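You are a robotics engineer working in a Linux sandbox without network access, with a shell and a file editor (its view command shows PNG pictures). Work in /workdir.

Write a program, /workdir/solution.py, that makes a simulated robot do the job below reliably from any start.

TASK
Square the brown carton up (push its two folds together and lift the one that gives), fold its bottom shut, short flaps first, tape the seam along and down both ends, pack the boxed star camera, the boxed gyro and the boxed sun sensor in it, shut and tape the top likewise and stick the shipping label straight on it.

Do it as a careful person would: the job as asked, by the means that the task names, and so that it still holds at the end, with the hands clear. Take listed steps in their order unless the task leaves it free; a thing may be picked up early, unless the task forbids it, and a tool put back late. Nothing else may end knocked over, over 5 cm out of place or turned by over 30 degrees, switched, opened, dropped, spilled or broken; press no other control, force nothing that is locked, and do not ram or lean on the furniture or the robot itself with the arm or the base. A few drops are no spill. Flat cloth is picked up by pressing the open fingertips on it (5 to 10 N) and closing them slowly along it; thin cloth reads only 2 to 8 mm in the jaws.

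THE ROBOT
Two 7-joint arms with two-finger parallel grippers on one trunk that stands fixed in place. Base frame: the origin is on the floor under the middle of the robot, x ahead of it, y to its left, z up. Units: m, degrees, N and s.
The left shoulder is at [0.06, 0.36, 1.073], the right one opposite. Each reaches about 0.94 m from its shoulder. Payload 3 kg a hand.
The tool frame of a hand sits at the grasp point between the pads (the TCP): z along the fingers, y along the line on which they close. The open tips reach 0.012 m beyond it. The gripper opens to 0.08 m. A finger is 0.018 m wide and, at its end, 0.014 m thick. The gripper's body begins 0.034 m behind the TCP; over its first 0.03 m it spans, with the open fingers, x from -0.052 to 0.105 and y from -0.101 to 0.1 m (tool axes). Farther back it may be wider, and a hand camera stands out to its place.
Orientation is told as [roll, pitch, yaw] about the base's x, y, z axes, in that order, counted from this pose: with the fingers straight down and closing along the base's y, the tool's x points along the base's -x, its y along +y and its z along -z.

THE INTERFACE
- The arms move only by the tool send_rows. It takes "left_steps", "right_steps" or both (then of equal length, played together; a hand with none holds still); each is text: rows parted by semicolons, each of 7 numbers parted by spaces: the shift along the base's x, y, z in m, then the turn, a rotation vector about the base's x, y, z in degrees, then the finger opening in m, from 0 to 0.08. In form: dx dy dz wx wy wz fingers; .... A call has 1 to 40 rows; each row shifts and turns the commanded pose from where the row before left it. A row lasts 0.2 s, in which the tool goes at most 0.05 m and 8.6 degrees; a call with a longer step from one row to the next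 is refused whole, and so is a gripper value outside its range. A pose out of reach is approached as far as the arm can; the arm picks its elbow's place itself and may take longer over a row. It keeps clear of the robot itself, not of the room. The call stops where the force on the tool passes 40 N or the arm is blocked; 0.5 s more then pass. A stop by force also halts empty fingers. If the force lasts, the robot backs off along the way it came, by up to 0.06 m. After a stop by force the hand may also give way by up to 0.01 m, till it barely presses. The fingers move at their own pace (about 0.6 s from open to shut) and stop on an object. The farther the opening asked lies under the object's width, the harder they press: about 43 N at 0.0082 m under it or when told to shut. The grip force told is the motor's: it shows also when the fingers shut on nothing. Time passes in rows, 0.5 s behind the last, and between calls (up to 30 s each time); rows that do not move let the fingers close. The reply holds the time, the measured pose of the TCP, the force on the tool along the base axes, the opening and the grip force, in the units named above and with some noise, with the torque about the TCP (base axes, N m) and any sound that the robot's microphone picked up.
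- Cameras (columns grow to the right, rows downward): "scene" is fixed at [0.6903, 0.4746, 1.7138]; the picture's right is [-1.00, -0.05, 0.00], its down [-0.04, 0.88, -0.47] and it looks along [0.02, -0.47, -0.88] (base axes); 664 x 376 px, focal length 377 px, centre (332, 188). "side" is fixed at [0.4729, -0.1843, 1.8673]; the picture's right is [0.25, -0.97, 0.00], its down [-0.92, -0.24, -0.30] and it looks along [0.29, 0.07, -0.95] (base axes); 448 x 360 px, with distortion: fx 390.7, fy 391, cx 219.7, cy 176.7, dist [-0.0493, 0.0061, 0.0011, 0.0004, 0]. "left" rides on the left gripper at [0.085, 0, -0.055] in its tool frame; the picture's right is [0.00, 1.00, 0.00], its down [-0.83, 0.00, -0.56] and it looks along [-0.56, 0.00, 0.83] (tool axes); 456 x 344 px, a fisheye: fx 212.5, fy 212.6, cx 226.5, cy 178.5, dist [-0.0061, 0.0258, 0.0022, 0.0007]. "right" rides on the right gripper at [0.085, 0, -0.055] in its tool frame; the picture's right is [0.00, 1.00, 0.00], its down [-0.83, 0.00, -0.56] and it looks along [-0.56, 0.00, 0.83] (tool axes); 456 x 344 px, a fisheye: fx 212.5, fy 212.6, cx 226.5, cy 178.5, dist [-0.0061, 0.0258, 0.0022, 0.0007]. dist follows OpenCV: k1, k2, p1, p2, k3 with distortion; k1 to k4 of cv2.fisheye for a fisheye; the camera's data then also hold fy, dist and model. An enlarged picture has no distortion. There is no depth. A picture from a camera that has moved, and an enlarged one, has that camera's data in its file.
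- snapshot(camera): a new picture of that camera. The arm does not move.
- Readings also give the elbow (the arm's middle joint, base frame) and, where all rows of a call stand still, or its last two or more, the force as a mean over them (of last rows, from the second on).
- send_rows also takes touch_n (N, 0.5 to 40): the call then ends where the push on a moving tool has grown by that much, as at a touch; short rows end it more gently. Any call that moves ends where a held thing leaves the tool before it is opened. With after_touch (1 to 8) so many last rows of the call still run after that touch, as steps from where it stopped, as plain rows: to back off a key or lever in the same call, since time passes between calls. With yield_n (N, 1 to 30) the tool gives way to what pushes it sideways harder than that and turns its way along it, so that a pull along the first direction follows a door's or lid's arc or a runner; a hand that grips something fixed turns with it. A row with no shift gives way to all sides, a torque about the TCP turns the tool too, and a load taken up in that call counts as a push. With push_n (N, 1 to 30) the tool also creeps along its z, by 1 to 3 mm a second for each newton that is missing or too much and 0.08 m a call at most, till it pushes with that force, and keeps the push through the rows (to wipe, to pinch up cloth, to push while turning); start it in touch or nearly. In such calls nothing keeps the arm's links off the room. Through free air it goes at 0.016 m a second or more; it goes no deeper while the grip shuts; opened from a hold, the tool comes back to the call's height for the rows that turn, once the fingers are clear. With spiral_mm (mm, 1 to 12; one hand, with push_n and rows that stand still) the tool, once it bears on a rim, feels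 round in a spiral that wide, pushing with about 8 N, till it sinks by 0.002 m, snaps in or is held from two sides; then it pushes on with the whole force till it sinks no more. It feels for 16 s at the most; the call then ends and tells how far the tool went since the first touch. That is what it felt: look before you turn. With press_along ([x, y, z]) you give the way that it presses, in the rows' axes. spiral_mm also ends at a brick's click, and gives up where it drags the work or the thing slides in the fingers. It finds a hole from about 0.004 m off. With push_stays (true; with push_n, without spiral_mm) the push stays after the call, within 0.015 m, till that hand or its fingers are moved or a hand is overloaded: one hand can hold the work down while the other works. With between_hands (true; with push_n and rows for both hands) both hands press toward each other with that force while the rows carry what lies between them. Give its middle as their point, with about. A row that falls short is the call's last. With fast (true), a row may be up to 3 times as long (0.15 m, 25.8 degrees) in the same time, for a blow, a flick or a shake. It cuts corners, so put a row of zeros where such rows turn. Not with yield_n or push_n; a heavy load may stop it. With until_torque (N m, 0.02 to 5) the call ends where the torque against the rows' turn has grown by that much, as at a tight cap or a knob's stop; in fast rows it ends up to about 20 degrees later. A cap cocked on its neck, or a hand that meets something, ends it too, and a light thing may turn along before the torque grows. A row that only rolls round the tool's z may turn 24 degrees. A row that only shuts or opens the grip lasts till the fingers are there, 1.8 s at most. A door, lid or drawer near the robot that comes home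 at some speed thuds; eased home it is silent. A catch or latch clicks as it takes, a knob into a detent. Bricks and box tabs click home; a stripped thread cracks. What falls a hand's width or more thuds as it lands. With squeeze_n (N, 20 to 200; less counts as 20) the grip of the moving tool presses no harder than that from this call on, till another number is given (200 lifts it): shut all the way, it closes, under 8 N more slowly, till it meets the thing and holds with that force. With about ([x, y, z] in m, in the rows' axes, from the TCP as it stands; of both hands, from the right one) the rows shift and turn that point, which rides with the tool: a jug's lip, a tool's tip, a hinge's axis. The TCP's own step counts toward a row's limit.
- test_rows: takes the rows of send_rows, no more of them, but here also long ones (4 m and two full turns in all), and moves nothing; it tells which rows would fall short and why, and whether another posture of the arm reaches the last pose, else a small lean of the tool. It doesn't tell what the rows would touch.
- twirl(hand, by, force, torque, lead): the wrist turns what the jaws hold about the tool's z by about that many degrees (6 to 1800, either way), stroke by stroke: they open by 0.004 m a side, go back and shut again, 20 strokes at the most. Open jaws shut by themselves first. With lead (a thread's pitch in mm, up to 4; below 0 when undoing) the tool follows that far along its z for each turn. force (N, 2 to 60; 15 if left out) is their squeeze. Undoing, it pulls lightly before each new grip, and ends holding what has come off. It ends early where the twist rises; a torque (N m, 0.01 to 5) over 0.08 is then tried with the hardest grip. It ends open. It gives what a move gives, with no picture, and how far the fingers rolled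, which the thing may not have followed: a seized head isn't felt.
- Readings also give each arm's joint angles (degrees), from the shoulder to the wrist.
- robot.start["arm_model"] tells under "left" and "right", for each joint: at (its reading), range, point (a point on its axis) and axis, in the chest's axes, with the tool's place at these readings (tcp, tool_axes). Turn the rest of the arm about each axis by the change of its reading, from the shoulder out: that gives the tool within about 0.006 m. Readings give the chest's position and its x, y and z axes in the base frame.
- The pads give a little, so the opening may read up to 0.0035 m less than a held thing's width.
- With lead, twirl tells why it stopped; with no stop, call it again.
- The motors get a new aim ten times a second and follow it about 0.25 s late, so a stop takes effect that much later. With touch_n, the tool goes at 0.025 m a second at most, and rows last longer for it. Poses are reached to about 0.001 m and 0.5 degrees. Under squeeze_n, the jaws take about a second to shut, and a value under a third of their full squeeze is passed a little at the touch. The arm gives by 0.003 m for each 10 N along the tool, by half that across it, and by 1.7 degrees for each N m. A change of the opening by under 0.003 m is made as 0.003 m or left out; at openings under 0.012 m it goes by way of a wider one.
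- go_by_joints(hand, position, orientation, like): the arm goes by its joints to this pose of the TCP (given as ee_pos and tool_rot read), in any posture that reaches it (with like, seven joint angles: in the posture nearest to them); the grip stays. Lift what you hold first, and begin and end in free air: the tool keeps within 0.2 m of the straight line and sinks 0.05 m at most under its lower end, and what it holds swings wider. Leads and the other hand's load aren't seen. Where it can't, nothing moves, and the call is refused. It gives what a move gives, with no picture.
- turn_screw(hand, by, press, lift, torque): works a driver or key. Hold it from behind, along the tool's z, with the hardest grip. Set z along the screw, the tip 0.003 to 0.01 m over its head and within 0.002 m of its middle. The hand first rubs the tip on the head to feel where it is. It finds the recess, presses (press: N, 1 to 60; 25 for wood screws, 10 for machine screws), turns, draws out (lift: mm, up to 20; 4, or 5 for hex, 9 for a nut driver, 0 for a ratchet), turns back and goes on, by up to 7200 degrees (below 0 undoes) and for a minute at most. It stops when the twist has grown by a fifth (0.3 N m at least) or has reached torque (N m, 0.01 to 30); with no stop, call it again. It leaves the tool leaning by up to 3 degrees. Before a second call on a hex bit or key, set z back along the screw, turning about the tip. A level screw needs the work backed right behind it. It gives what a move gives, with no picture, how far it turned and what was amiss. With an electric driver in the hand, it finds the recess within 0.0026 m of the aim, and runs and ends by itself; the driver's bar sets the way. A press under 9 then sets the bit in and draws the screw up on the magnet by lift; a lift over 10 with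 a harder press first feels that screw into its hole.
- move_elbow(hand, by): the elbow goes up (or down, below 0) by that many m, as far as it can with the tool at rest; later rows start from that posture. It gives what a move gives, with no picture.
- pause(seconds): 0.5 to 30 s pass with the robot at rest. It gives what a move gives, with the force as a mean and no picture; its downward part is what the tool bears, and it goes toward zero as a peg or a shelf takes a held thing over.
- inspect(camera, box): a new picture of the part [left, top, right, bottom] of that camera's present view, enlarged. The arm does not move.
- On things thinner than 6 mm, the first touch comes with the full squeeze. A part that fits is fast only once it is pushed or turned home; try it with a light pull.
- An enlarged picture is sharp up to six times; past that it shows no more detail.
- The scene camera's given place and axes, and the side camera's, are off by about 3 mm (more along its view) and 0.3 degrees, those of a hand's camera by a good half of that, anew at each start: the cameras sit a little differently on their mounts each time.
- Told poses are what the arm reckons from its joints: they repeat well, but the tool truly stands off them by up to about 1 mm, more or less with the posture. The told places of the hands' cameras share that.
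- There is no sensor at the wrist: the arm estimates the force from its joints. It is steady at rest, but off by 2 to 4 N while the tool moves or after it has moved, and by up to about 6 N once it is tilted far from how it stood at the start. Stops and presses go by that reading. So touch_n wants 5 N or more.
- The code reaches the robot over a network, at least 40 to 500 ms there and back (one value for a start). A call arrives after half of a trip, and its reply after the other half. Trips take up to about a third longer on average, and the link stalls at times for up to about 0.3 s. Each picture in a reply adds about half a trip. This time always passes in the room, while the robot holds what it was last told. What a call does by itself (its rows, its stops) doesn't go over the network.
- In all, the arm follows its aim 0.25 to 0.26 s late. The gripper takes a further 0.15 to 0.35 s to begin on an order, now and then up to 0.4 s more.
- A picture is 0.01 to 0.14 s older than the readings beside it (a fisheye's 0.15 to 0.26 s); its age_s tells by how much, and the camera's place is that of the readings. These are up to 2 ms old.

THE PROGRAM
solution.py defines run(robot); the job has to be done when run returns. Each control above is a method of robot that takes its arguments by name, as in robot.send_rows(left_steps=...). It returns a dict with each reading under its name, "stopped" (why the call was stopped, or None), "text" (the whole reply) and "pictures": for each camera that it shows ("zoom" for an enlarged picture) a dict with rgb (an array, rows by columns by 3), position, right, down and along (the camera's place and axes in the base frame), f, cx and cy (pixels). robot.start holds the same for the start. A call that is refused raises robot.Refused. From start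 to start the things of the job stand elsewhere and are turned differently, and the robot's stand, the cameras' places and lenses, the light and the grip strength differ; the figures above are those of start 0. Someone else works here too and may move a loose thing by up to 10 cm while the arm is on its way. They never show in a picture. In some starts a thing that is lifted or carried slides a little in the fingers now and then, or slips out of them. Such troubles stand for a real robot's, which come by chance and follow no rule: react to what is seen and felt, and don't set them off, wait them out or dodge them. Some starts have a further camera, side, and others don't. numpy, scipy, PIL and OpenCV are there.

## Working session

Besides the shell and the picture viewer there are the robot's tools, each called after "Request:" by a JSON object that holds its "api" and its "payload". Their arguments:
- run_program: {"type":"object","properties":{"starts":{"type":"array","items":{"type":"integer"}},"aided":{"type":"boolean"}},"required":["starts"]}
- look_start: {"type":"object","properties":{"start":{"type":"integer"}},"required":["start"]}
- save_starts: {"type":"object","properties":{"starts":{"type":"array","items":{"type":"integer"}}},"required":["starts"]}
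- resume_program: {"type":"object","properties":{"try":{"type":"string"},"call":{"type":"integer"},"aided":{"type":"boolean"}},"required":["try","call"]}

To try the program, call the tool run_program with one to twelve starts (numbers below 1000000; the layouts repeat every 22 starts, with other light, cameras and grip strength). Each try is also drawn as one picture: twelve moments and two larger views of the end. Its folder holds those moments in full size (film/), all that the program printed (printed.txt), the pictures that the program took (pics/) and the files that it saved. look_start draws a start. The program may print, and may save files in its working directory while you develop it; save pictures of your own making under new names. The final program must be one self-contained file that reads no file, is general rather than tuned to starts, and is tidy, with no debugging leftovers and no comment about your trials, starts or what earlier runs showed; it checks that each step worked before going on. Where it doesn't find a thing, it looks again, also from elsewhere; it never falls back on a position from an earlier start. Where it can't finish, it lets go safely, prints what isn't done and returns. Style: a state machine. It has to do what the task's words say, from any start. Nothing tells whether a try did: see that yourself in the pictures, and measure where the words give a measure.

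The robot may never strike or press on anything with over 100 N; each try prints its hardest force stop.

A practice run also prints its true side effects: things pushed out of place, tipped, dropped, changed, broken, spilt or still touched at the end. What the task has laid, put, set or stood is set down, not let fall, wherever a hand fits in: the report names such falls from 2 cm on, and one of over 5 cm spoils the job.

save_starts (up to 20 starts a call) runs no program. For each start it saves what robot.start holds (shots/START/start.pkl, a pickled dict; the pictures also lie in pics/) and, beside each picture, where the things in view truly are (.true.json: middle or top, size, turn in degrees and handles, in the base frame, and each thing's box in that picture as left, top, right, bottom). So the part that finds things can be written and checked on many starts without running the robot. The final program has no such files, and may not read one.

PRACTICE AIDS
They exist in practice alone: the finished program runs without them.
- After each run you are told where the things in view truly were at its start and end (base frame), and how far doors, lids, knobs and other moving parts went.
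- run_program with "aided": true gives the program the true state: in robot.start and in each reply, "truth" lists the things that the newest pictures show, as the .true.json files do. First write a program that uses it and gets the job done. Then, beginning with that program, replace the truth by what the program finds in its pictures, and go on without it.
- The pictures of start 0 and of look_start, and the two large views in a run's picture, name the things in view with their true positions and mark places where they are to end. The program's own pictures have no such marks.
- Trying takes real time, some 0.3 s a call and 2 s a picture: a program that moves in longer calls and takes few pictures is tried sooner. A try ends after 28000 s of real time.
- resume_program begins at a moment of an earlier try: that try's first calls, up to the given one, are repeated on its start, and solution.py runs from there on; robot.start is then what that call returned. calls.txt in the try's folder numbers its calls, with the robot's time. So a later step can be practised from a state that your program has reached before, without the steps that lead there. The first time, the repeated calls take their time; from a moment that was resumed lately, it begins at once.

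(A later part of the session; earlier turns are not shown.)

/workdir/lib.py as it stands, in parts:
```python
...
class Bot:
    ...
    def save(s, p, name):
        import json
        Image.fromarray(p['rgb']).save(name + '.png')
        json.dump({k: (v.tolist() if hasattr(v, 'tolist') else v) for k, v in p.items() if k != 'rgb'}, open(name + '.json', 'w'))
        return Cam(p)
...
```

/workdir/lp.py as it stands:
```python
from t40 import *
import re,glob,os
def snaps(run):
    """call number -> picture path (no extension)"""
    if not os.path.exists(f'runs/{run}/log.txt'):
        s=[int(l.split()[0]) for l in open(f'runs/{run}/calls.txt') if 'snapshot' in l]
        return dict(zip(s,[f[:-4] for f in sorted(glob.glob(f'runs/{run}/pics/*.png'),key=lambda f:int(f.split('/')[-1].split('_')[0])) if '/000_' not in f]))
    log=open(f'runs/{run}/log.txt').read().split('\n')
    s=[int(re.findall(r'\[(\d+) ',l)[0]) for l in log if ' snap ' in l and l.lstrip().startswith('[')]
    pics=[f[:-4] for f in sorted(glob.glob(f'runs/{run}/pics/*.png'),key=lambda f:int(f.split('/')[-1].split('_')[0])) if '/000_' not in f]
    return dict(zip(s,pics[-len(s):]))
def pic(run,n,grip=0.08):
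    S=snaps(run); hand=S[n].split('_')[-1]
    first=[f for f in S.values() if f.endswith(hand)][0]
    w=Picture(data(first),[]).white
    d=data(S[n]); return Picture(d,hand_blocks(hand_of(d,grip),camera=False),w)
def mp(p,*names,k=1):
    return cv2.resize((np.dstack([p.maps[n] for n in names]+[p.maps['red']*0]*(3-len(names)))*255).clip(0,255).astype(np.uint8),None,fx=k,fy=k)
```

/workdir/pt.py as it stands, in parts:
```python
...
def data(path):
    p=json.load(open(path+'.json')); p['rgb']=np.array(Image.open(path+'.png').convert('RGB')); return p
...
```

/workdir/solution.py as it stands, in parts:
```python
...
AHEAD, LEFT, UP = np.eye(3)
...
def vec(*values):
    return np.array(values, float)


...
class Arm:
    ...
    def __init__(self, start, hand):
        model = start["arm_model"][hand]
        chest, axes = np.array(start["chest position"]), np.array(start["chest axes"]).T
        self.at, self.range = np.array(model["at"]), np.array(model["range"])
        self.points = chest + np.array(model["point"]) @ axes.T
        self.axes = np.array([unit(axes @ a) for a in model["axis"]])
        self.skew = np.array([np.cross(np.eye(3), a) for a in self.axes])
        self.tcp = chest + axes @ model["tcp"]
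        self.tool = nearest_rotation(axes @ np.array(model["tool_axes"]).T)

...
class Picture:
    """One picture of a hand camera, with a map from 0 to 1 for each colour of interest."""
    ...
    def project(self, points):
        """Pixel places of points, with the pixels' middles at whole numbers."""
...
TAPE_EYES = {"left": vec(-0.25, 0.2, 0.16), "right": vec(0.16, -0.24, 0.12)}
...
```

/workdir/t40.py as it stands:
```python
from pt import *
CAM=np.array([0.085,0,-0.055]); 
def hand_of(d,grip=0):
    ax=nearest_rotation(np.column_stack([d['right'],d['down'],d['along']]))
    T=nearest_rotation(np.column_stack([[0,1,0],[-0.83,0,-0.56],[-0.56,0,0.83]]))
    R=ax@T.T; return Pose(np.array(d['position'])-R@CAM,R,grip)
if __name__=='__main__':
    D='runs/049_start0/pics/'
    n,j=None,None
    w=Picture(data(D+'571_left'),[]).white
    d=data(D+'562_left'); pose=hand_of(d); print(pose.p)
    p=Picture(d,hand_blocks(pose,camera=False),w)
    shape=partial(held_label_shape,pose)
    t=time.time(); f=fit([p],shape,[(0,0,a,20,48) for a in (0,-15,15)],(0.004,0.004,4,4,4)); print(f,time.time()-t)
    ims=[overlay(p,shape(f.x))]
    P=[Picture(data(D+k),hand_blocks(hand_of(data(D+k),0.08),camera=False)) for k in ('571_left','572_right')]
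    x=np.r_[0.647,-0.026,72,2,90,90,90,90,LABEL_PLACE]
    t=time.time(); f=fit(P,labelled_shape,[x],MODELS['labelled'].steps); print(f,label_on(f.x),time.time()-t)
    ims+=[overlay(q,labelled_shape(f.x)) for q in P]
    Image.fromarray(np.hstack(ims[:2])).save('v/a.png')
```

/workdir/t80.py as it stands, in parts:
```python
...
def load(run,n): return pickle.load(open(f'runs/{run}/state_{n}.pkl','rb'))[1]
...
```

Request:
{"api": "run_program", "payload": {"starts": [1540,1541,1545,1546,1549,1550,1551,1557,1558,1559,1560,1561]}}

```text
start 1540: the program ran to its end; ended at 860 s after 372 calls; force stops 0; side effects: none; picture: runs/088_start1540/film.png
truly, at the start (base frame, m): brown carton middle [0.746, 0.009, 0.742], turned -93.0 degrees; boxed star camera middle [0.8, -0.554, 0.761], turned -23.0 degrees; brown carton inside top [0.701, 0.011, 0.818], turned -93.0 degrees; boxed gyro middle [0.612, 0.324, 0.76], turned -6.0 degrees; boxed sun sensor middle [0.602, 0.224, 0.756], turned -90.0 degrees; shipping label middle [0.844, 0.329, 0.815], turned -66.0 degrees; brown carton back bottom flap middle [0.65, -0.137, 0.751], turned to 0.0 degrees (shut 90.0, open 0.0); brown carton back wall middle [0.739, -0.141, 0.751], turned to 178.0 degrees (shut 90.0, open 0.0); red tape gun middle [0.76, -0.35, 0.769], turned -7.0 degrees; brown carton left bottom flap middle [0.663, 0.048, 0.748], turned to 0.0 degrees (shut 90.0, open 0.0); brown carton back top flap middle [0.828, -0.145, 0.751], turned to 0.0 degrees (shut 90.0, open 0.0); brown carton front bottom flap middle [0.657, 0.013, 0.742], turned to 0.0 degrees (shut 90.0, open 0.0); brown carton left wall middle [0.747, 0.044, 0.748], turned to 2.0 degrees (shut 90.0, open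 0.0); brown carton front top flap middle [0.835, 0.005, 0.742], turned to 0.0 degrees (shut 90.0, open 0.0); brown carton left top flap middle [0.832, 0.04, 0.748], turned to 0.0 degrees (shut 90.0, open 0.0)
truly, at the end (base frame, m): brown carton middle [0.628, -0.103, 0.792], turned 162.0 degrees; boxed star camera middle [0.653, -0.008, 0.804], turned -108.0 degrees; brown carton inside top [0.651, -0.03, 0.748], turned 162.0 degrees; boxed gyro middle [0.66, 0.006, 0.763], turned 72.0 degrees; boxed sun sensor middle [0.638, -0.058, 0.761], turned 161.0 degrees; shipping label middle [0.628, -0.051, 0.845], turned -108.0 degrees; red tape gun middle [0.762, -0.347, 0.769], turned -7.0 degrees; brown carton front top flap middle [0.64, -0.067, 0.843], turned to 90.3 degrees (shut 90.0, open 0.0)
truly, parts that move: brown carton back bottom flap turns from 90 (shut) to 0 (open) degrees: 0 at the start, 0 to 90.3 on the way, 90 at the end; brown carton back wall turns from 90 (shut) to 0 (open) degrees: 178 at the start, 47 to 178 on the way, 92.6 at the end; brown carton left bottom flap turns from 90 (shut) to 0 (open) degrees: 0 at the start, 0 to 161.6 on the way, 91.5 at the end; brown carton back top flap turns from 90 (shut) to 0 (open) degrees: 0 at the start, -63.5 to 90.4 on the way, 90.2 at the end; brown carton front bottom flap turns from 90 (shut) to 0 (open) degrees: 0 at the start, -3.5 to 90.3 on the way, 90 at the end; brown carton left wall turns from 90 (shut) to 0 (open) degrees: 2 at the start, 2 to 133 on the way, 87.4 at the end; brown carton front top flap turns from 90 (shut) to 0 (open) degrees: 0 at the start, -63.6 to 90.4 on the way, 90.3 at the end; brown carton left top flap turns from 90 (shut) to 0 (open) degrees: 0 at the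 start, 0 to 157.4 on the way, 92.5 at the end

start 1541: the program ran to its end; ended at 820 s after 356 calls; force stops 0; side effects: none; picture: runs/088_start1541/film.png
truly, at the start (base frame, m): boxed star camera middle [0.732, -0.48, 0.761], turned -41.0 degrees; brown carton inside top [0.681, 0.136, 0.818], turned -103.0 degrees; boxed gyro middle [0.604, 0.357, 0.76], turned 165.0 degrees; boxed sun sensor middle [0.915, 0.281, 0.756], turned 58.0 degrees; shipping label middle [0.782, 0.42, 0.815], turned -92.0 degrees; brown carton left bottom flap middle [0.65, 0.179, 0.748], turned to 0.0 degrees (shut 90.0, open 0.0); brown carton right bottom flap middle [0.599, -0.035, 0.744], turned to -0.0 degrees (shut 90.0, open 0.0); brown carton back bottom flap middle [0.603, 0.0, 0.751], turned to 0.0 degrees (shut 90.0, open 0.0); brown carton front bottom flap middle [0.638, 0.146, 0.742], turned to 0.0 degrees (shut 90.0, open 0.0); red tape gun middle [0.697, -0.212, 0.769], turned 4.0 degrees; brown carton right wall middle [0.682, -0.055, 0.744], turned to 2.0 degrees (shut 90.0, open 0.0); brown carton back wall middle [0.69, -0.021, 0.751], turned to 178.0 degrees (shut 90.0, open 0.0); label feeder middle [0.808, 0.42, 0.777], turned -92.0 degrees; brown carton left wall middle [0.733, 0.159, 0.748], turned to 2.0 degrees (shut 90.0, open 0.0); brown carton back top flap middle [0.776, -0.041, 0.751], turned to 0.0 degrees (shut 90.0, open 0.0); brown carton left top flap middle [0.815, 0.14, 0.748], turned to 0.0 degrees (shut 90.0, open 0.0)
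truly, at the end (base frame, m): brown carton middle [0.626, -0.074, 0.792], turned 162.0 degrees; boxed star camera middle [0.653, 0.02, 0.804], turned 72.0 degrees; brown carton inside top [0.65, -0.002, 0.748], turned 162.0 degrees; boxed gyro middle [0.657, 0.035, 0.763], turned -108.0 degrees; boxed sun sensor middle [0.637, -0.029, 0.761], turned -17.0 degrees; shipping label middle [0.631, -0.026, 0.845], turned -109.0 degrees; label feeder middle [0.808, 0.42, 0.777], turned -92.0 degrees; red tape gun middle [0.698, -0.214, 0.769], turned 5.0 degrees
truly, parts that move: brown carton left bottom flap turns from 90 (shut) to 0 (open) degrees: 0 at the start, 0 to 154.7 on the way, 89.7 at the end; brown carton right bottom flap turns from 90 (shut) to 0 (open) degrees: -0 at the start, -0 to 160.4 on the way, 89.7 at the end; brown carton back bottom flap turns from 90 (shut) to 0 (open) degrees: 0 at the start, 0 to 90.4 on the way, 90 at the end; brown carton front bottom flap turns from 90 (shut) to 0 (open) degrees: 0 at the start, -1.3 to 90.3 on the way, 90 at the end; brown carton right wall turns from 90 (shut) to 0 (open) degrees: 2 at the start, 2 to 133.3 on the way, 87.4 at the end; brown carton back wall turns from 90 (shut) to 0 (open) degrees: 178 at the start, 46.7 to 178 on the way, 92.6 at the end; brown carton left wall turns from 90 (shut) to 0 (open) degrees: 2 at the start, 2 to 133.3 on the way, 87.4 at the end; brown carton back top flap turns from 90 (shut) to 0 (open) degrees: 0 at the start, -62.3 to 90.3 on the way, 90.2 at the end

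start 1545: the program ran to its end; ended at 747 s after 358 calls; force stops 0; side effects: none; picture: runs/088_start1545/film.png
truly, at the start (base frame, m): brown carton middle [0.719, -0.014, 0.742], turned -106.0 degrees; boxed star camera middle [0.713, -0.509, 0.761], turned -102.0 degrees; brown carton inside top [0.676, -0.002, 0.818], turned -106.0 degrees; boxed gyro middle [0.67, 0.225, 0.76], turned 157.0 degrees; boxed sun sensor middle [0.782, 0.215, 0.756], turned -156.0 degrees; shipping label middle [0.711, 0.378, 0.815], turned -78.0 degrees; brown carton back bottom flap middle [0.592, -0.134, 0.751], turned to 0.0 degrees (shut 90.0, open 0.0); brown carton back wall middle [0.678, -0.158, 0.751], turned to 178.0 degrees (shut 90.0, open 0.0); brown carton front bottom flap middle [0.633, 0.01, 0.742], turned to 0.0 degrees (shut 90.0, open 0.0); brown carton back top flap middle [0.763, -0.183, 0.751], turned to 0.0 degrees (shut 90.0, open 0.0); red tape gun middle [0.719, -0.36, 0.769], turned 6.0 degrees; brown carton left bottom flap middle [0.647, 0.043, 0.748], turned to 0.0 degrees (shut 90.0, open 0.0); brown carton left wall middle [0.729, 0.02, 0.748], turned to 2.0 degrees (shut 90.0, open 0.0); brown carton front top flap middle [0.804, -0.039, 0.742], turned to 0.0 degrees (shut 90.0, open 0.0); brown carton left top flap middle [0.81, -0.004, 0.748], turned to 0.0 degrees (shut 90.0, open 0.0); label feeder middle [0.736, 0.383, 0.777], turned -78.0 degrees
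truly, at the end (base frame, m): brown carton middle [0.627, -0.104, 0.792], turned 161.0 degrees; boxed star camera middle [0.656, -0.01, 0.804], turned -108.0 degrees; brown carton inside top [0.652, -0.031, 0.748], turned 161.0 degrees; boxed gyro middle [0.661, 0.006, 0.763], turned -109.0 degrees; boxed sun sensor middle [0.64, -0.059, 0.759], turned -18.0 degrees; shipping label middle [0.63, -0.053, 0.845], turned -110.0 degrees; label feeder middle [0.736, 0.383, 0.777], turned -78.0 degrees; red tape gun middle [0.72, -0.359, 0.769], turned 6.0 degrees; brown carton front top flap middle [0.639, -0.067, 0.843], turned to 90.3 degrees (shut 90.0, open 0.0)
truly, parts that move: brown carton back bottom flap turns from 90 (shut) to 0 (open) degrees: 0 at the start, 0 to 90.3 on the way, 90 at the end; brown carton back wall turns from 90 (shut) to 0 (open) degrees: 178 at the start, 45.6 to 178 on the way, 92.6 at the end; brown carton front bottom flap turns from 90 (shut) to 0 (open) degrees: 0 at the start, -2.3 to 90.3 on the way, 90 at the end; brown carton back top flap turns from 90 (shut) to 0 (open) degrees: 0 at the start, -62.4 to 90.3 on the way, 90.2 at the end; brown carton left bottom flap turns from 90 (shut) to 0 (open) degrees: 0 at the start, 0 to 153.8 on the way, 89.7 at the end; brown carton left wall turns from 90 (shut) to 0 (open) degrees: 2 at the start, 2 to 134.4 on the way, 87.4 at the end; brown carton front top flap turns from 90 (shut) to 0 (open) degrees: 0 at the start, -63.2 to 90.4 on the way, 90.3 at the end; brown carton left top flap turns from 90 (shut) to 0 (open) degrees: 0 at the start, 0 to 157.6 on the way, 92.1 at the end

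start 1546: the program ran to its end; ended at 727 s after 380 calls; force stops 0; side effects: none; picture: runs/088_start1546/film.png
truly, at the start (base frame, m): brown carton middle [0.737, 0.115, 0.742], turned -90.0 degrees; boxed star camera middle [0.68, -0.398, 0.761], turned 142.0 degrees; brown carton inside top [0.692, 0.115, 0.818], turned -90.0 degrees; boxed gyro middle [0.656, 0.356, 0.76], turned -163.0 degrees; boxed sun sensor middle [0.916, 0.161, 0.756], turned 80.0 degrees; shipping label middle [0.792, 0.43, 0.815], turned -90.0 degrees; brown carton left bottom flap middle [0.652, 0.15, 0.748], turned to 0.0 degrees (shut 90.0, open 0.0); brown carton front bottom flap middle [0.648, 0.115, 0.742], turned to 0.0 degrees (shut 90.0, open 0.0); brown carton right bottom flap middle [0.652, -0.07, 0.744], turned to -0.0 degrees (shut 90.0, open 0.0); brown carton back bottom flap middle [0.648, -0.035, 0.751], turned to 0.0 degrees (shut 90.0, open 0.0); brown carton back wall middle [0.737, -0.035, 0.751], turned to 178.0 degrees (shut 90.0, open 0.0); red tape gun middle [0.751, -0.248, 0.769], turned 5.0 degrees; brown carton left wall middle [0.737, 0.15, 0.748], turned to 2.0 degrees (shut 90.0, open 0.0); brown carton back top flap middle [0.826, -0.035, 0.751], turned to 0.0 degrees (shut 90.0, open 0.0); brown carton left top flap middle [0.822, 0.15, 0.748], turned to 0.0 degrees (shut 90.0, open 0.0)
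truly, at the end (base frame, m): brown carton middle [0.626, -0.095, 0.792], turned 162.0 degrees; boxed star camera middle [0.653, 0.0, 0.804], turned -108.0 degrees; boxed gyro middle [0.658, 0.015, 0.763], turned -108.0 degrees; boxed sun sensor middle [0.636, -0.052, 0.761], turned 162.0 degrees; shipping label middle [0.627, -0.043, 0.845], turned -109.0 degrees; label feeder middle [0.818, 0.43, 0.777], turned -90.0 degrees; red tape gun middle [0.752, -0.248, 0.769], turned 5.0 degrees
truly, parts that move: brown carton left bottom flap turns from 90 (shut) to 0 (open) degrees: 0 at the start, 0 to 159.2 on the way, 89.8 at the end; brown carton front bottom flap turns from 90 (shut) to 0 (open) degrees: 0 at the start, -1.4 to 90.4 on the way, 90 at the end; brown carton right bottom flap turns from 90 (shut) to 0 (open) degrees: -0 at the start, -0 to 155.4 on the way, 89.9 at the end; brown carton back bottom flap turns from 90 (shut) to 0 (open) degrees: 0 at the start, 0 to 90.3 on the way, 90 at the end; brown carton back wall turns from 90 (shut) to 0 (open) degrees: 178 at the start, 46.8 to 178 on the way, 92.5 at the end; brown carton left wall turns from 90 (shut) to 0 (open) degrees: 2 at the start, 2 to 133.2 on the way, 87.5 at the end; brown carton back top flap turns from 90 (shut) to 0 (open) degrees: 0 at the start, -64.1 to 90.4 on the way, 90.2 at the end; brown carton left top flap turns from 90 (shut) to 0 (open) degrees: 0 at the start, 0 to 155.4 on the way, 90.7 at the end
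pack: the fingers have met something on their way to the star camera

start 1549: the program ran to its end; ended at 790 s after 432 calls; force stops 1, the hardest at 40 N; side effects: none; picture: runs/088_start1549/film.png
truly, at the start (base frame, m): brown carton middle [0.721, 0.109, 0.742], turned -91.0 degrees; boxed star camera middle [0.763, -0.388, 0.761], turned 18.0 degrees; brown carton inside top [0.676, 0.11, 0.818], turned -91.0 degrees; boxed gyro middle [0.68, 0.309, 0.76], turned 67.0 degrees; boxed sun sensor middle [0.891, 0.26, 0.756], turned -160.0 degrees; shipping label middle [0.816, 0.442, 0.815], turned -85.0 degrees; brown carton back bottom flap middle [0.628, -0.038, 0.751], turned to 0.0 degrees (shut 90.0, open 0.0); brown carton left bottom flap middle [0.637, 0.147, 0.748], turned to 0.0 degrees (shut 90.0, open 0.0); brown carton back wall middle [0.717, -0.04, 0.751], turned to 178.0 degrees (shut 90.0, open 0.0); brown carton front bottom flap middle [0.632, 0.112, 0.742], turned to 0.0 degrees (shut 90.0, open 0.0); red tape gun middle [0.701, -0.213, 0.769], turned 0.0 degrees; brown carton left wall middle [0.722, 0.144, 0.748], turned to 2.0 degrees (shut 90.0, open 0.0); brown carton back top flap middle [0.806, -0.043, 0.751], turned to 0.0 degrees (shut 90.0, open 0.0); brown carton left top flap middle [0.807, 0.142, 0.748], turned to 0.0 degrees (shut 90.0, open 0.0); label feeder middle [0.842, 0.444, 0.777], turned -85.0 degrees
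truly, at the end (base frame, m): brown carton middle [0.627, -0.063, 0.792], turned 161.0 degrees; boxed star camera middle [0.654, 0.03, 0.804], turned 71.0 degrees; brown carton inside top [0.651, 0.01, 0.748], turned 161.0 degrees; boxed gyro middle [0.66, 0.047, 0.763], turned 71.0 degrees; boxed sun sensor middle [0.639, -0.018, 0.761], turned -18.0 degrees; shipping label middle [0.63, -0.014, 0.845], turned -109.0 degrees; red tape gun middle [0.7, -0.214, 0.769], turned 0.0 degrees; label feeder middle [0.842, 0.444, 0.777], turned -85.0 degrees
truly, parts that move: brown carton back bottom flap turns from 90 (shut) to 0 (open) degrees: 0 at the start, 0 to 90.3 on the way, 90 at the end; brown carton left bottom flap turns from 90 (shut) to 0 (open) degrees: 0 at the start, 0 to 156.1 on the way, 89.7 at the end; brown carton back wall turns from 90 (shut) to 0 (open) degrees: 178 at the start, 46.6 to 178 on the way, 92.6 at the end; brown carton front bottom flap turns from 90 (shut) to 0 (open) degrees: 0 at the start, -1.9 to 90.4 on the way, 90 at the end; brown carton left wall turns from 90 (shut) to 0 (open) degrees: 2 at the start, 2 to 133.4 on the way, 87.4 at the end; brown carton back top flap turns from 90 (shut) to 0 (open) degrees: 0 at the start, -63.8 to 90.3 on the way, 90.2 at the end; brown carton left top flap turns from 90 (shut) to 0 (open) degrees: 0 at the start, 0 to 157.1 on the way, 91.7 at the end; brown carton front top flap turns from 90 (shut) to 0 (open) degrees: 0 at the start, -63.4 to 90.3 on the way, 90.2 at the end
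square_up: stopped in row 16 (left hand): the force on the tool passed its limit at 40 N (the readings are from after the stop); the commanded pose is now the measured one
tape: the tape gun has slid in the fingers

start 1550: the program ran to its end; ended at 703 s after 385 calls; force stops 0; side effects: none; picture: runs/088_start1550/film.png
truly, at the start (base frame, m): brown carton middle [0.737, 0.115, 0.742], turned -90.0 degrees; boxed star camera middle [0.798, -0.413, 0.761], turned 58.0 degrees; brown carton inside top [0.692, 0.115, 0.818], turned -90.0 degrees; boxed gyro middle [0.618, 0.314, 0.76], turned 36.0 degrees; boxed sun sensor middle [0.726, 0.311, 0.756], turned -169.0 degrees; shipping label middle [0.92, 0.433, 0.815], turned -112.0 degrees; brown carton back bottom flap middle [0.648, -0.035, 0.751], turned to 0.0 degrees (shut 90.0, open 0.0); brown carton right bottom flap middle [0.652, -0.07, 0.744], turned to -0.0 degrees (shut 90.0, open 0.0); brown carton back wall middle [0.737, -0.035, 0.751], turned to 178.0 degrees (shut 90.0, open 0.0); brown carton front bottom flap middle [0.648, 0.115, 0.742], turned to 0.0 degrees (shut 90.0, open 0.0); brown carton left bottom flap middle [0.652, 0.15, 0.748], turned to 0.0 degrees (shut 90.0, open 0.0); red tape gun middle [0.777, -0.212, 0.769], turned 5.0 degrees
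truly, at the end (base frame, m): brown carton middle [0.63, -0.063, 0.792], turned 162.0 degrees; boxed star camera middle [0.657, 0.033, 0.804], turned 73.0 degrees; brown carton inside top [0.653, 0.01, 0.748], turned 162.0 degrees; boxed gyro middle [0.661, 0.047, 0.763], turned 73.0 degrees; boxed sun sensor middle [0.641, -0.016, 0.761], turned -19.0 degrees; shipping label middle [0.632, -0.013, 0.845], turned -106.0 degrees
truly, parts that move: brown carton back bottom flap turns from 90 (shut) to 0 (open) degrees: 0 at the start, 0 to 90.4 on the way, 90 at the end; brown carton right bottom flap turns from 90 (shut) to 0 (open) degrees: -0 at the start, -0 to 157.1 on the way, 89.8 at the end; brown carton back wall turns from 90 (shut) to 0 (open) degrees: 178 at the start, 46 to 178 on the way, 92.6 at the end; brown carton front bottom flap turns from 90 (shut) to 0 (open) degrees: 0 at the start, -2.4 to 90.3 on the way, 90 at the end; brown carton left bottom flap turns from 90 (shut) to 0 (open) degrees: 0 at the start, 0 to 155.1 on the way, 89.7 at the end; brown carton left wall turns from 90 (shut) to 0 (open) degrees: 2 at the start, 2 to 134 on the way, 87.4 at the end; brown carton left top flap turns from 90 (shut) to 0 (open) degrees: 0 at the start, 0 to 156.5 on the way, 91.3 at the end; brown carton front top flap turns from 90 (shut) to 0 (open) degrees: 0 at the start, -62.9 to 90.3 on the way, 90.3 at the end
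make_room: stopped in row 3 (right hand): the held thing left the tool; the commanded pose is now the measured one

start 1551: the program ran to its end; ended at 688 s after 361 calls; force stops 0; side effects: none; picture: runs/088_start1551/film.png
truly, at the start (base frame, m): brown carton middle [0.737, 0.115, 0.742], turned -90.0 degrees; boxed star camera middle [0.705, -0.443, 0.761], turned 97.0 degrees; brown carton inside top [0.692, 0.115, 0.818], turned -90.0 degrees; boxed gyro middle [0.738, 0.281, 0.76], turned -35.0 degrees; boxed sun sensor middle [0.914, 0.247, 0.756], turned -46.0 degrees; shipping label middle [0.792, 0.43, 0.815], turned -90.0 degrees; brown carton back bottom flap middle [0.648, -0.035, 0.751], turned to 0.0 degrees (shut 90.0, open 0.0); brown carton back wall middle [0.737, -0.035, 0.751], turned to 178.0 degrees (shut 90.0, open 0.0); label feeder middle [0.818, 0.43, 0.777], turned -90.0 degrees; red tape gun middle [0.751, -0.248, 0.769], turned 5.0 degrees; brown carton left bottom flap middle [0.652, 0.15, 0.748], turned to 0.0 degrees (shut 90.0, open 0.0); brown carton front bottom flap middle [0.648, 0.115, 0.742], turned to 0.0 degrees (shut 90.0, open 0.0); brown carton back top flap middle [0.826, -0.035, 0.751], turned to 0.0 degrees (shut 90.0, open 0.0); brown carton left wall middle [0.737, 0.15, 0.748], turned to 2.0 degrees (shut 90.0, open 0.0)
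truly, at the end (base frame, m): brown carton middle [0.63, -0.093, 0.792], turned 162.0 degrees; boxed star camera middle [0.651, -0.002, 0.804], turned -108.0 degrees; brown carton inside top [0.654, -0.02, 0.748], turned 162.0 degrees; boxed gyro middle [0.661, 0.017, 0.763], turned 72.0 degrees; boxed sun sensor middle [0.636, -0.05, 0.761], turned 163.0 degrees; shipping label middle [0.63, -0.039, 0.845], turned -109.0 degrees; label feeder middle [0.818, 0.43, 0.777], turned -90.0 degrees; red tape gun middle [0.751, -0.245, 0.769], turned 5.0 degrees
truly, parts that move: brown carton back bottom flap turns from 90 (shut) to 0 (open) degrees: 0 at the start, 0 to 90.3 on the way, 90 at the end; brown carton back wall turns from 90 (shut) to 0 (open) degrees: 178 at the start, 47 to 178 on the way, 92.6 at the end; brown carton left bottom flap turns from 90 (shut) to 0 (open) degrees: 0 at the start, 0 to 157.7 on the way, 89.7 at the end; brown carton front bottom flap turns from 90 (shut) to 0 (open) degrees: 0 at the start, -1.5 to 90.3 on the way, 90 at the end; brown carton back top flap turns from 90 (shut) to 0 (open) degrees: 0 at the start, -63.2 to 90.4 on the way, 90.2 at the end; brown carton left wall turns from 90 (shut) to 0 (open) degrees: 2 at the start, 2 to 133.1 on the way, 87.4 at the end; brown carton left top flap turns from 90 (shut) to 0 (open) degrees: 0 at the start, 0 to 156.8 on the way, 91.5 at the end; brown carton front top flap turns from 90 (shut) to 0 (open) degrees: 0 at the start, -62.7 to 90.3 on the way, 90.3 at the end

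start 1557: the program ran to its end; ended at 892 s after 475 calls; force stops 0; side effects: none; picture: runs/088_start1557/film.png
truly, at the start (base frame, m): boxed star camera middle [0.639, -0.566, 0.761], turned 137.0 degrees; brown carton inside top [0.645, -0.1, 0.818], turned -107.0 degrees; boxed gyro middle [0.923, -0.138, 0.76], turned 120.0 degrees; boxed sun sensor middle [0.75, 0.145, 0.756], turned -110.0 degrees; shipping label middle [0.907, 0.2, 0.815], turned -102.0 degrees; brown carton back bottom flap middle [0.559, -0.231, 0.751], turned to 0.0 degrees (shut 90.0, open 0.0); brown carton back wall middle [0.643, -0.257, 0.751], turned to 178.0 degrees (shut 90.0, open 0.0); brown carton left bottom flap middle [0.617, -0.055, 0.748], turned to 0.0 degrees (shut 90.0, open 0.0); brown carton back top flap middle [0.728, -0.283, 0.751], turned to 0.0 degrees (shut 90.0, open 0.0); brown carton front bottom flap middle [0.603, -0.087, 0.742], turned to 0.0 degrees (shut 90.0, open 0.0); brown carton left wall middle [0.698, -0.08, 0.748], turned to 2.0 degrees (shut 90.0, open 0.0); label feeder middle [0.933, 0.195, 0.777], turned -102.0 degrees; brown carton left top flap middle [0.779, -0.105, 0.748], turned to 0.0 degrees (shut 90.0, open 0.0); brown carton front top flap middle [0.773, -0.14, 0.742], turned to 0.0 degrees (shut 90.0, open 0.0)
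truly, at the end (base frame, m): brown carton middle [0.633, -0.105, 0.792], turned 163.0 degrees; boxed star camera middle [0.656, -0.012, 0.804], turned -107.0 degrees; brown carton inside top [0.656, -0.031, 0.748], turned 163.0 degrees; boxed gyro middle [0.662, 0.006, 0.763], turned 73.0 degrees; boxed sun sensor middle [0.642, -0.059, 0.761], turned 162.0 degrees; shipping label middle [0.635, -0.052, 0.845], turned -107.0 degrees; brown carton front top flap middle [0.644, -0.068, 0.843], turned to 90.3 degrees (shut 90.0, open 0.0)
truly, parts that move: brown carton back bottom flap turns from 90 (shut) to 0 (open) degrees: 0 at the start, 0 to 90.3 on the way, 90 at the end; brown carton back wall turns from 90 (shut) to 0 (open) degrees: 178 at the start, 45.4 to 178 on the way, 92.6 at the end; brown carton left bottom flap turns from 90 (shut) to 0 (open) degrees: 0 at the start, 0 to 157.4 on the way, 89.7 at the end; brown carton back top flap turns from 90 (shut) to 0 (open) degrees: 0 at the start, -63 to 90.4 on the way, 90.2 at the end; brown carton front bottom flap turns from 90 (shut) to 0 (open) degrees: 0 at the start, -1.1 to 90.4 on the way, 90 at the end; brown carton left wall turns from 90 (shut) to 0 (open) degrees: 2 at the start, 2 to 134.6 on the way, 87.4 at the end; brown carton left top flap turns from 90 (shut) to 0 (open) degrees: 0 at the start, 0 to 155.4 on the way, 90.8 at the end; brown carton front top flap turns from 90 (shut) to 0 (open) degrees: 0 at the start, -62.8 to 90.3 on the way, 90.3 at the end
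make_room: stopped in row 4 (right hand): the held thing left the tool; the commanded pose is now the measured one
pack: stopped in row 2 (left hand): the held thing left the tool; the commanded pose is now the measured one

start 1558: the program ran to its end; ended at 821 s after 388 calls; force stops 0; side effects: none; picture: runs/088_start1558/film.png
truly, at the start (base frame, m): brown carton middle [0.701, 0.12, 0.742], turned -77.0 degrees; boxed star camera middle [0.795, -0.445, 0.761], turned -33.0 degrees; brown carton inside top [0.657, 0.11, 0.818], turned -77.0 degrees; boxed gyro middle [0.668, 0.391, 0.76], turned -5.0 degrees; boxed sun sensor middle [0.806, 0.333, 0.756], turned 155.0 degrees; shipping label middle [0.915, 0.408, 0.815], turned -100.0 degrees; red tape gun middle [0.737, -0.272, 0.769], turned 4.0 degrees; brown carton back bottom flap middle [0.647, -0.046, 0.751], turned to 0.0 degrees (shut 90.0, open 0.0); brown carton back wall middle [0.734, -0.027, 0.751], turned to 178.0 degrees (shut 90.0, open 0.0); brown carton back top flap middle [0.82, -0.007, 0.751], turned to 0.0 degrees (shut 90.0, open 0.0); brown carton front bottom flap middle [0.614, 0.1, 0.742], turned to 0.0 degrees (shut 90.0, open 0.0); brown carton left bottom flap middle [0.61, 0.135, 0.748], turned to 0.0 degrees (shut 90.0, open 0.0); brown carton left wall middle [0.693, 0.154, 0.748], turned to 2.0 degrees (shut 90.0, open 0.0); brown carton front top flap middle [0.787, 0.139, 0.742], turned to 0.0 degrees (shut 90.0, open 0.0)
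truly, at the end (base frame, m): brown carton middle [0.626, -0.094, 0.792], turned 162.0 degrees; boxed star camera middle [0.652, -0.005, 0.804], turned 72.0 degrees; brown carton inside top [0.65, -0.021, 0.748], turned 162.0 degrees; boxed gyro middle [0.658, 0.015, 0.763], turned 72.0 degrees; boxed sun sensor middle [0.634, -0.053, 0.761], turned -18.0 degrees; shipping label middle [0.625, -0.043, 0.845], turned -110.0 degrees; red tape gun middle [0.715, -0.245, 0.769], turned 5.0 degrees
truly, parts that move: brown carton back bottom flap turns from 90 (shut) to 0 (open) degrees: 0 at the start, 0 to 90.4 on the way, 90 at the end; brown carton back wall turns from 90 (shut) to 0 (open) degrees: 178 at the start, 46.2 to 178 on the way, 92.5 at the end; brown carton back top flap turns from 90 (shut) to 0 (open) degrees: 0 at the start, -63.4 to 90.4 on the way, 90.2 at the end; brown carton front bottom flap turns from 90 (shut) to 0 (open) degrees: 0 at the start, -3.3 to 90.3 on the way, 90 at the end; brown carton left bottom flap turns from 90 (shut) to 0 (open) degrees: 0 at the start, 0 to 155.5 on the way, 89.7 at the end; brown carton left wall turns from 90 (shut) to 0 (open) degrees: 2 at the start, 2 to 133.8 on the way, 87.5 at the end; brown carton front top flap turns from 90 (shut) to 0 (open) degrees: 0 at the start, -63.8 to 90.4 on the way, 90.3 at the end; brown carton left top flap turns from 90 (shut) to 0 (open) degrees: 0 at the start, 0 to 156.7 on the way, 91.7 at the end
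make_room: the fingers missed the star camera

start 1559: the program ran to its end; ended at 763 s after 389 calls; force stops 0; side effects: none; picture: runs/088_start1559/film.png
truly, at the start (base frame, m): brown carton middle [0.715, -0.007, 0.742], turned -101.0 degrees; boxed star camera middle [0.909, -0.531, 0.761], turned -16.0 degrees; brown carton inside top [0.671, 0.002, 0.818], turned -101.0 degrees; boxed gyro middle [0.71, 0.211, 0.76], turned 39.0 degrees; boxed sun sensor middle [0.863, 0.158, 0.756], turned 69.0 degrees; shipping label middle [0.832, 0.331, 0.815], turned -122.0 degrees; brown carton left bottom flap middle [0.638, 0.045, 0.748], turned to 0.0 degrees (shut 90.0, open 0.0); brown carton back bottom flap middle [0.598, -0.136, 0.751], turned to 0.0 degrees (shut 90.0, open 0.0); brown carton front bottom flap middle [0.627, 0.011, 0.742], turned to 0.0 degrees (shut 90.0, open 0.0); brown carton back wall middle [0.685, -0.154, 0.751], turned to 178.0 degrees (shut 90.0, open 0.0); brown carton left wall middle [0.722, 0.028, 0.748], turned to 2.0 degrees (shut 90.0, open 0.0); red tape gun middle [0.743, -0.358, 0.769], turned -4.0 degrees; brown carton back top flap middle [0.772, -0.171, 0.751], turned to 0.0 degrees (shut 90.0, open 0.0)
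truly, at the end (base frame, m): brown carton middle [0.626, -0.104, 0.792], turned 161.0 degrees; boxed star camera middle [0.654, -0.007, 0.804], turned -109.0 degrees; brown carton inside top [0.651, -0.032, 0.748], turned 161.0 degrees; boxed gyro middle [0.66, 0.005, 0.763], turned 71.0 degrees; boxed sun sensor middle [0.636, -0.059, 0.761], turned 161.0 degrees; shipping label middle [0.629, -0.055, 0.845], turned -109.0 degrees; red tape gun middle [0.742, -0.358, 0.769], turned -3.0 degrees; brown carton front top flap middle [0.638, -0.068, 0.843], turned to 90.3 degrees (shut 90.0, open 0.0)
truly, parts that move: brown carton left bottom flap turns from 90 (shut) to 0 (open) degrees: 0 at the start, 0 to 156.1 on the way, 89.7 at the end; brown carton back bottom flap turns from 90 (shut) to 0 (open) degrees: 0 at the start, 0 to 90.4 on the way, 90 at the end; brown carton front bottom flap turns from 90 (shut) to 0 (open) degrees: 0 at the start, -1.3 to 90.3 on the way, 90 at the end; brown carton back wall turns from 90 (shut) to 0 (open) degrees: 178 at the start, 46.9 to 178 on the way, 92.5 at the end; brown carton left wall turns from 90 (shut) to 0 (open) degrees: 2 at the start, 2 to 133.1 on the way, 87.5 at the end; brown carton back top flap turns from 90 (shut) to 0 (open) degrees: 0 at the start, -64.1 to 90.4 on the way, 90.3 at the end; brown carton front top flap turns from 90 (shut) to 0 (open) degrees: 0 at the start, -63.3 to 90.3 on the way, 90.3 at the end; brown carton left top flap turns from 90 (shut) to 0 (open) degrees: 0 at the start, 0 to 155.8 on the way, 90.9 at the end

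start 1560: the program ran to its end; ended at 683 s after 358 calls; force stops 0; side effects: none; picture: runs/088_start1560/film.png
truly, at the start (base frame, m): boxed star camera middle [0.797, -0.469, 0.761], turned 158.0 degrees; brown carton inside top [0.674, 0.109, 0.818], turned -111.0 degrees; boxed gyro middle [0.934, 0.234, 0.76], turned 169.0 degrees; boxed sun sensor middle [0.782, 0.29, 0.756], turned -126.0 degrees; shipping label middle [0.668, 0.449, 0.815], turned -81.0 degrees; brown carton right bottom flap middle [0.57, -0.048, 0.744], turned to -0.0 degrees (shut 90.0, open 0.0); brown carton back bottom flap middle [0.579, -0.014, 0.751], turned to 0.0 degrees (shut 90.0, open 0.0); brown carton back wall middle [0.662, -0.046, 0.751], turned to 178.0 degrees (shut 90.0, open 0.0); label feeder middle [0.693, 0.454, 0.777], turned -81.0 degrees; brown carton back top flap middle [0.744, -0.079, 0.751], turned to 0.0 degrees (shut 90.0, open 0.0); red tape gun middle [0.771, -0.213, 0.769], turned 12.0 degrees; brown carton front bottom flap middle [0.633, 0.125, 0.742], turned to 0.0 degrees (shut 90.0, open 0.0); brown carton left bottom flap middle [0.649, 0.157, 0.748], turned to 0.0 degrees (shut 90.0, open 0.0); brown carton left wall middle [0.729, 0.126, 0.748], turned to 2.0 degrees (shut 90.0, open 0.0); brown carton front top flap middle [0.799, 0.061, 0.742], turned to 0.0 degrees (shut 90.0, open 0.0); brown carton left top flap middle [0.808, 0.095, 0.748], turned to 0.0 degrees (shut 90.0, open 0.0)
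truly, at the end (base frame, m): brown carton middle [0.625, -0.063, 0.792], turned 161.0 degrees; boxed star camera middle [0.655, 0.032, 0.804], turned 72.0 degrees; brown carton inside top [0.65, 0.01, 0.748], turned 161.0 degrees; boxed gyro middle [0.66, 0.046, 0.763], turned -109.0 degrees; boxed sun sensor middle [0.639, -0.017, 0.759], turned 162.0 degrees; shipping label middle [0.627, -0.015, 0.845], turned -108.0 degrees; label feeder middle [0.693, 0.454, 0.777], turned -81.0 degrees
truly, parts that move: brown carton right bottom flap turns from 90 (shut) to 0 (open) degrees: -0 at the start, -0 to 157.9 on the way, 89.8 at the end; brown carton back bottom flap turns from 90 (shut) to 0 (open) degrees: 0 at the start, 0 to 90.4 on the way, 90 at the end; brown carton back wall turns from 90 (shut) to 0 (open) degrees: 178 at the start, 46.1 to 178 on the way, 92.6 at the end; brown carton back top flap turns from 90 (shut) to 0 (open) degrees: 0 at the start, -63.4 to 90.4 on the way, 90.2 at the end; brown carton front bottom flap turns from 90 (shut) to 0 (open) degrees: 0 at the start, -1.9 to 90.3 on the way, 90 at the end; brown carton left bottom flap turns from 90 (shut) to 0 (open) degrees: 0 at the start, 0 to 155 on the way, 89.7 at the end; brown carton left wall turns from 90 (shut) to 0 (open) degrees: 2 at the start, 2 to 133.9 on the way, 87.4 at the end; brown carton front top flap turns from 90 (shut) to 0 (open) degrees: 0 at the start, -62.7 to 90.4 on the way, 90.3 at the end

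start 1561: the program ran to its end; ended at 744 s after 355 calls; force stops 0; side effects: none; picture: runs/088_start1561/film.png
truly, at the start (base frame, m): boxed star camera middle [0.773, -0.475, 0.761], turned -121.0 degrees; brown carton inside top [0.648, 0.082, 0.818], turned -103.0 degrees; boxed gyro middle [0.749, 0.282, 0.76], turned 125.0 degrees; boxed sun sensor middle [0.912, 0.249, 0.756], turned -151.0 degrees; shipping label middle [0.709, 0.427, 0.815], turned -106.0 degrees; brown carton left bottom flap middle [0.616, 0.125, 0.748], turned to 0.0 degrees (shut 90.0, open 0.0); brown carton back wall middle [0.658, -0.074, 0.751], turned to 178.0 degrees (shut 90.0, open 0.0); red tape gun middle [0.801, -0.225, 0.769], turned 20.0 degrees; brown carton back top flap middle [0.745, -0.094, 0.751], turned to 0.0 degrees (shut 90.0, open 0.0); brown carton back bottom flap middle [0.571, -0.054, 0.751], turned to 0.0 degrees (shut 90.0, open 0.0); brown carton front bottom flap middle [0.605, 0.092, 0.742], turned to 0.0 degrees (shut 90.0, open 0.0); label feeder middle [0.734, 0.42, 0.777], turned -106.0 degrees; brown carton left wall middle [0.699, 0.106, 0.748], turned to 2.0 degrees (shut 90.0, open 0.0); brown carton front top flap middle [0.778, 0.052, 0.742], turned to 0.0 degrees (shut 90.0, open 0.0)
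truly, at the end (base frame, m): brown carton middle [0.626, -0.093, 0.792], turned 162.0 degrees; boxed star camera middle [0.652, -0.003, 0.804], turned -108.0 degrees; brown carton inside top [0.649, -0.02, 0.748], turned 162.0 degrees; boxed gyro middle [0.658, 0.016, 0.763], turned 72.0 degrees; boxed sun sensor middle [0.637, -0.051, 0.761], turned 162.0 degrees; shipping label middle [0.626, -0.043, 0.845], turned -109.0 degrees; label feeder middle [0.734, 0.42, 0.777], turned -106.0 degrees
truly, parts that move: brown carton left bottom flap turns from 90 (shut) to 0 (open) degrees: 0 at the start, 0 to 150.8 on the way, 89.7 at the end; brown carton back wall turns from 90 (shut) to 0 (open) degrees: 178 at the start, 47 to 178 on the way, 92.6 at the end; brown carton back top flap turns from 90 (shut) to 0 (open) degrees: 0 at the start, -63 to 90.4 on the way, 90.2 at the end; brown carton back bottom flap turns from 90 (shut) to 0 (open) degrees: 0 at the start, 0 to 90.3 on the way, 90 at the end; brown carton front bottom flap turns from 90 (shut) to 0 (open) degrees: 0 at the start, -2.1 to 90.3 on the way, 90 at the end; brown carton left wall turns from 90 (shut) to 0 (open) degrees: 2 at the start, 2 to 133 on the way, 87.4 at the end; brown carton front top flap turns from 90 (shut) to 0 (open) degrees: 0 at the start, -62.6 to 90.4 on the way, 90.3 at the end; brown carton left top flap turns from 90 (shut) to 0 (open) degrees: 0 at the start, 0 to 156.4 on the way, 91.4 at the end
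```

```bash
cd /workdir; cat > t97.py <<'E'
from lp import *
rows=[]
for run in sys.argv[1:]:
    S=snaps(run); ks=sorted(S); pos={k:np.array(json.load(open(S[k]+'.json'))['position']) for k in ks}; ims=[]
    pairs=[(a,b) for a,b in zip(ks,ks[1:]) if b==a+1 and np.linalg.norm(pos[b]-pos[a]-vec(0.41,-0.44,-0.04))<0.04]
    for a,b in pairs[:1]+pairs[-1:]:
        top=pos[a]-TAPE_EYES['left']
        for k in (a,b):
            p=Picture(data(S[k]),[],vec(128,128,128)); u,v=p.project(top-UP*0.02).astype(int)
            im=cv2.copyMakeBorder(np.array(Image.open(S[k]+'.png').convert('RGB')),200,200,200,200,0)[v+200-90:v+200+90,u+200-110:u+200+110]
            ims.append(im)
    k=max(S); p=Picture(data(S[k]),[],vec(128,128,128)); u,v=p.project(top).astype(int)
    ims.append(cv2.resize(np.array(Image.open(S[k]+'.png').convert('RGB'))[v-54:v+54,u-66:u+66],(220,180),interpolation=cv2.INTER_CUBIC))
    row=np.hstack(ims).copy(); cv2.putText(row,run[4:],(3,16),0,0.55,(255,0,0),2); rows.append(row); print(run,pairs)
Image.fromarray(np.vstack(rows[:6])).save('v/a.png')
if rows[6:]: Image.fromarray(np.vstack(rows[6:])).save('v/b.png')
E
sed -i '1a import sys,json' t97.py; python3 t97.py $(ls runs | grep ^088_); grep -H . runs/088_*/printed.txt | cut -c1-130; md5sum solution.py
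```

```text
088_start1540 [(141, 142), (323, 324)]
088_start1541 [(132, 133), (307, 308)]
088_start1545 [(136, 137), (309, 310)]
088_start1546 [(135, 136), (330, 331)]
088_start1549 [(206, 207), (383, 384)]
088_start1550 [(163, 164), (336, 337)]
088_start1551 [(138, 139), (312, 313)]
088_start1557 [(158, 159), (369, 370), (425, 426)]
088_start1558 [(161, 162), (339, 340)]
088_start1559 [(155, 156), (337, 338)]
088_start1560 [(132, 133), (308, 309)]
088_start1561 [(125, 126), (306, 307)]
runs/088_start1546/printed.txt:pack: the fingers have met something on their way to the star camera
runs/088_start1549/printed.txt:square_up: stopped in row 16 (left hand): the force on the tool passed its limit at 40 N (the readi
runs/088_start1549/printed.txt:tape: the tape gun has slid in the fingers
runs/088_start1550/printed.txt:make_room: stopped in row 3 (right hand): the held thing left the tool; the commanded pose is now t
runs/088_start1557/printed.txt:make_room: stopped in row 4 (right hand): the held thing left the tool; the commanded pose is now t
runs/088_start1557/printed.txt:pack: stopped in row 2 (left hand): the held thing left the tool; the commanded pose is now the mea
runs/088_start1558/printed.txt:make_room: the fingers missed the star camera
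2375a962df03b759a558b9f94913bf6a  solution.py
```

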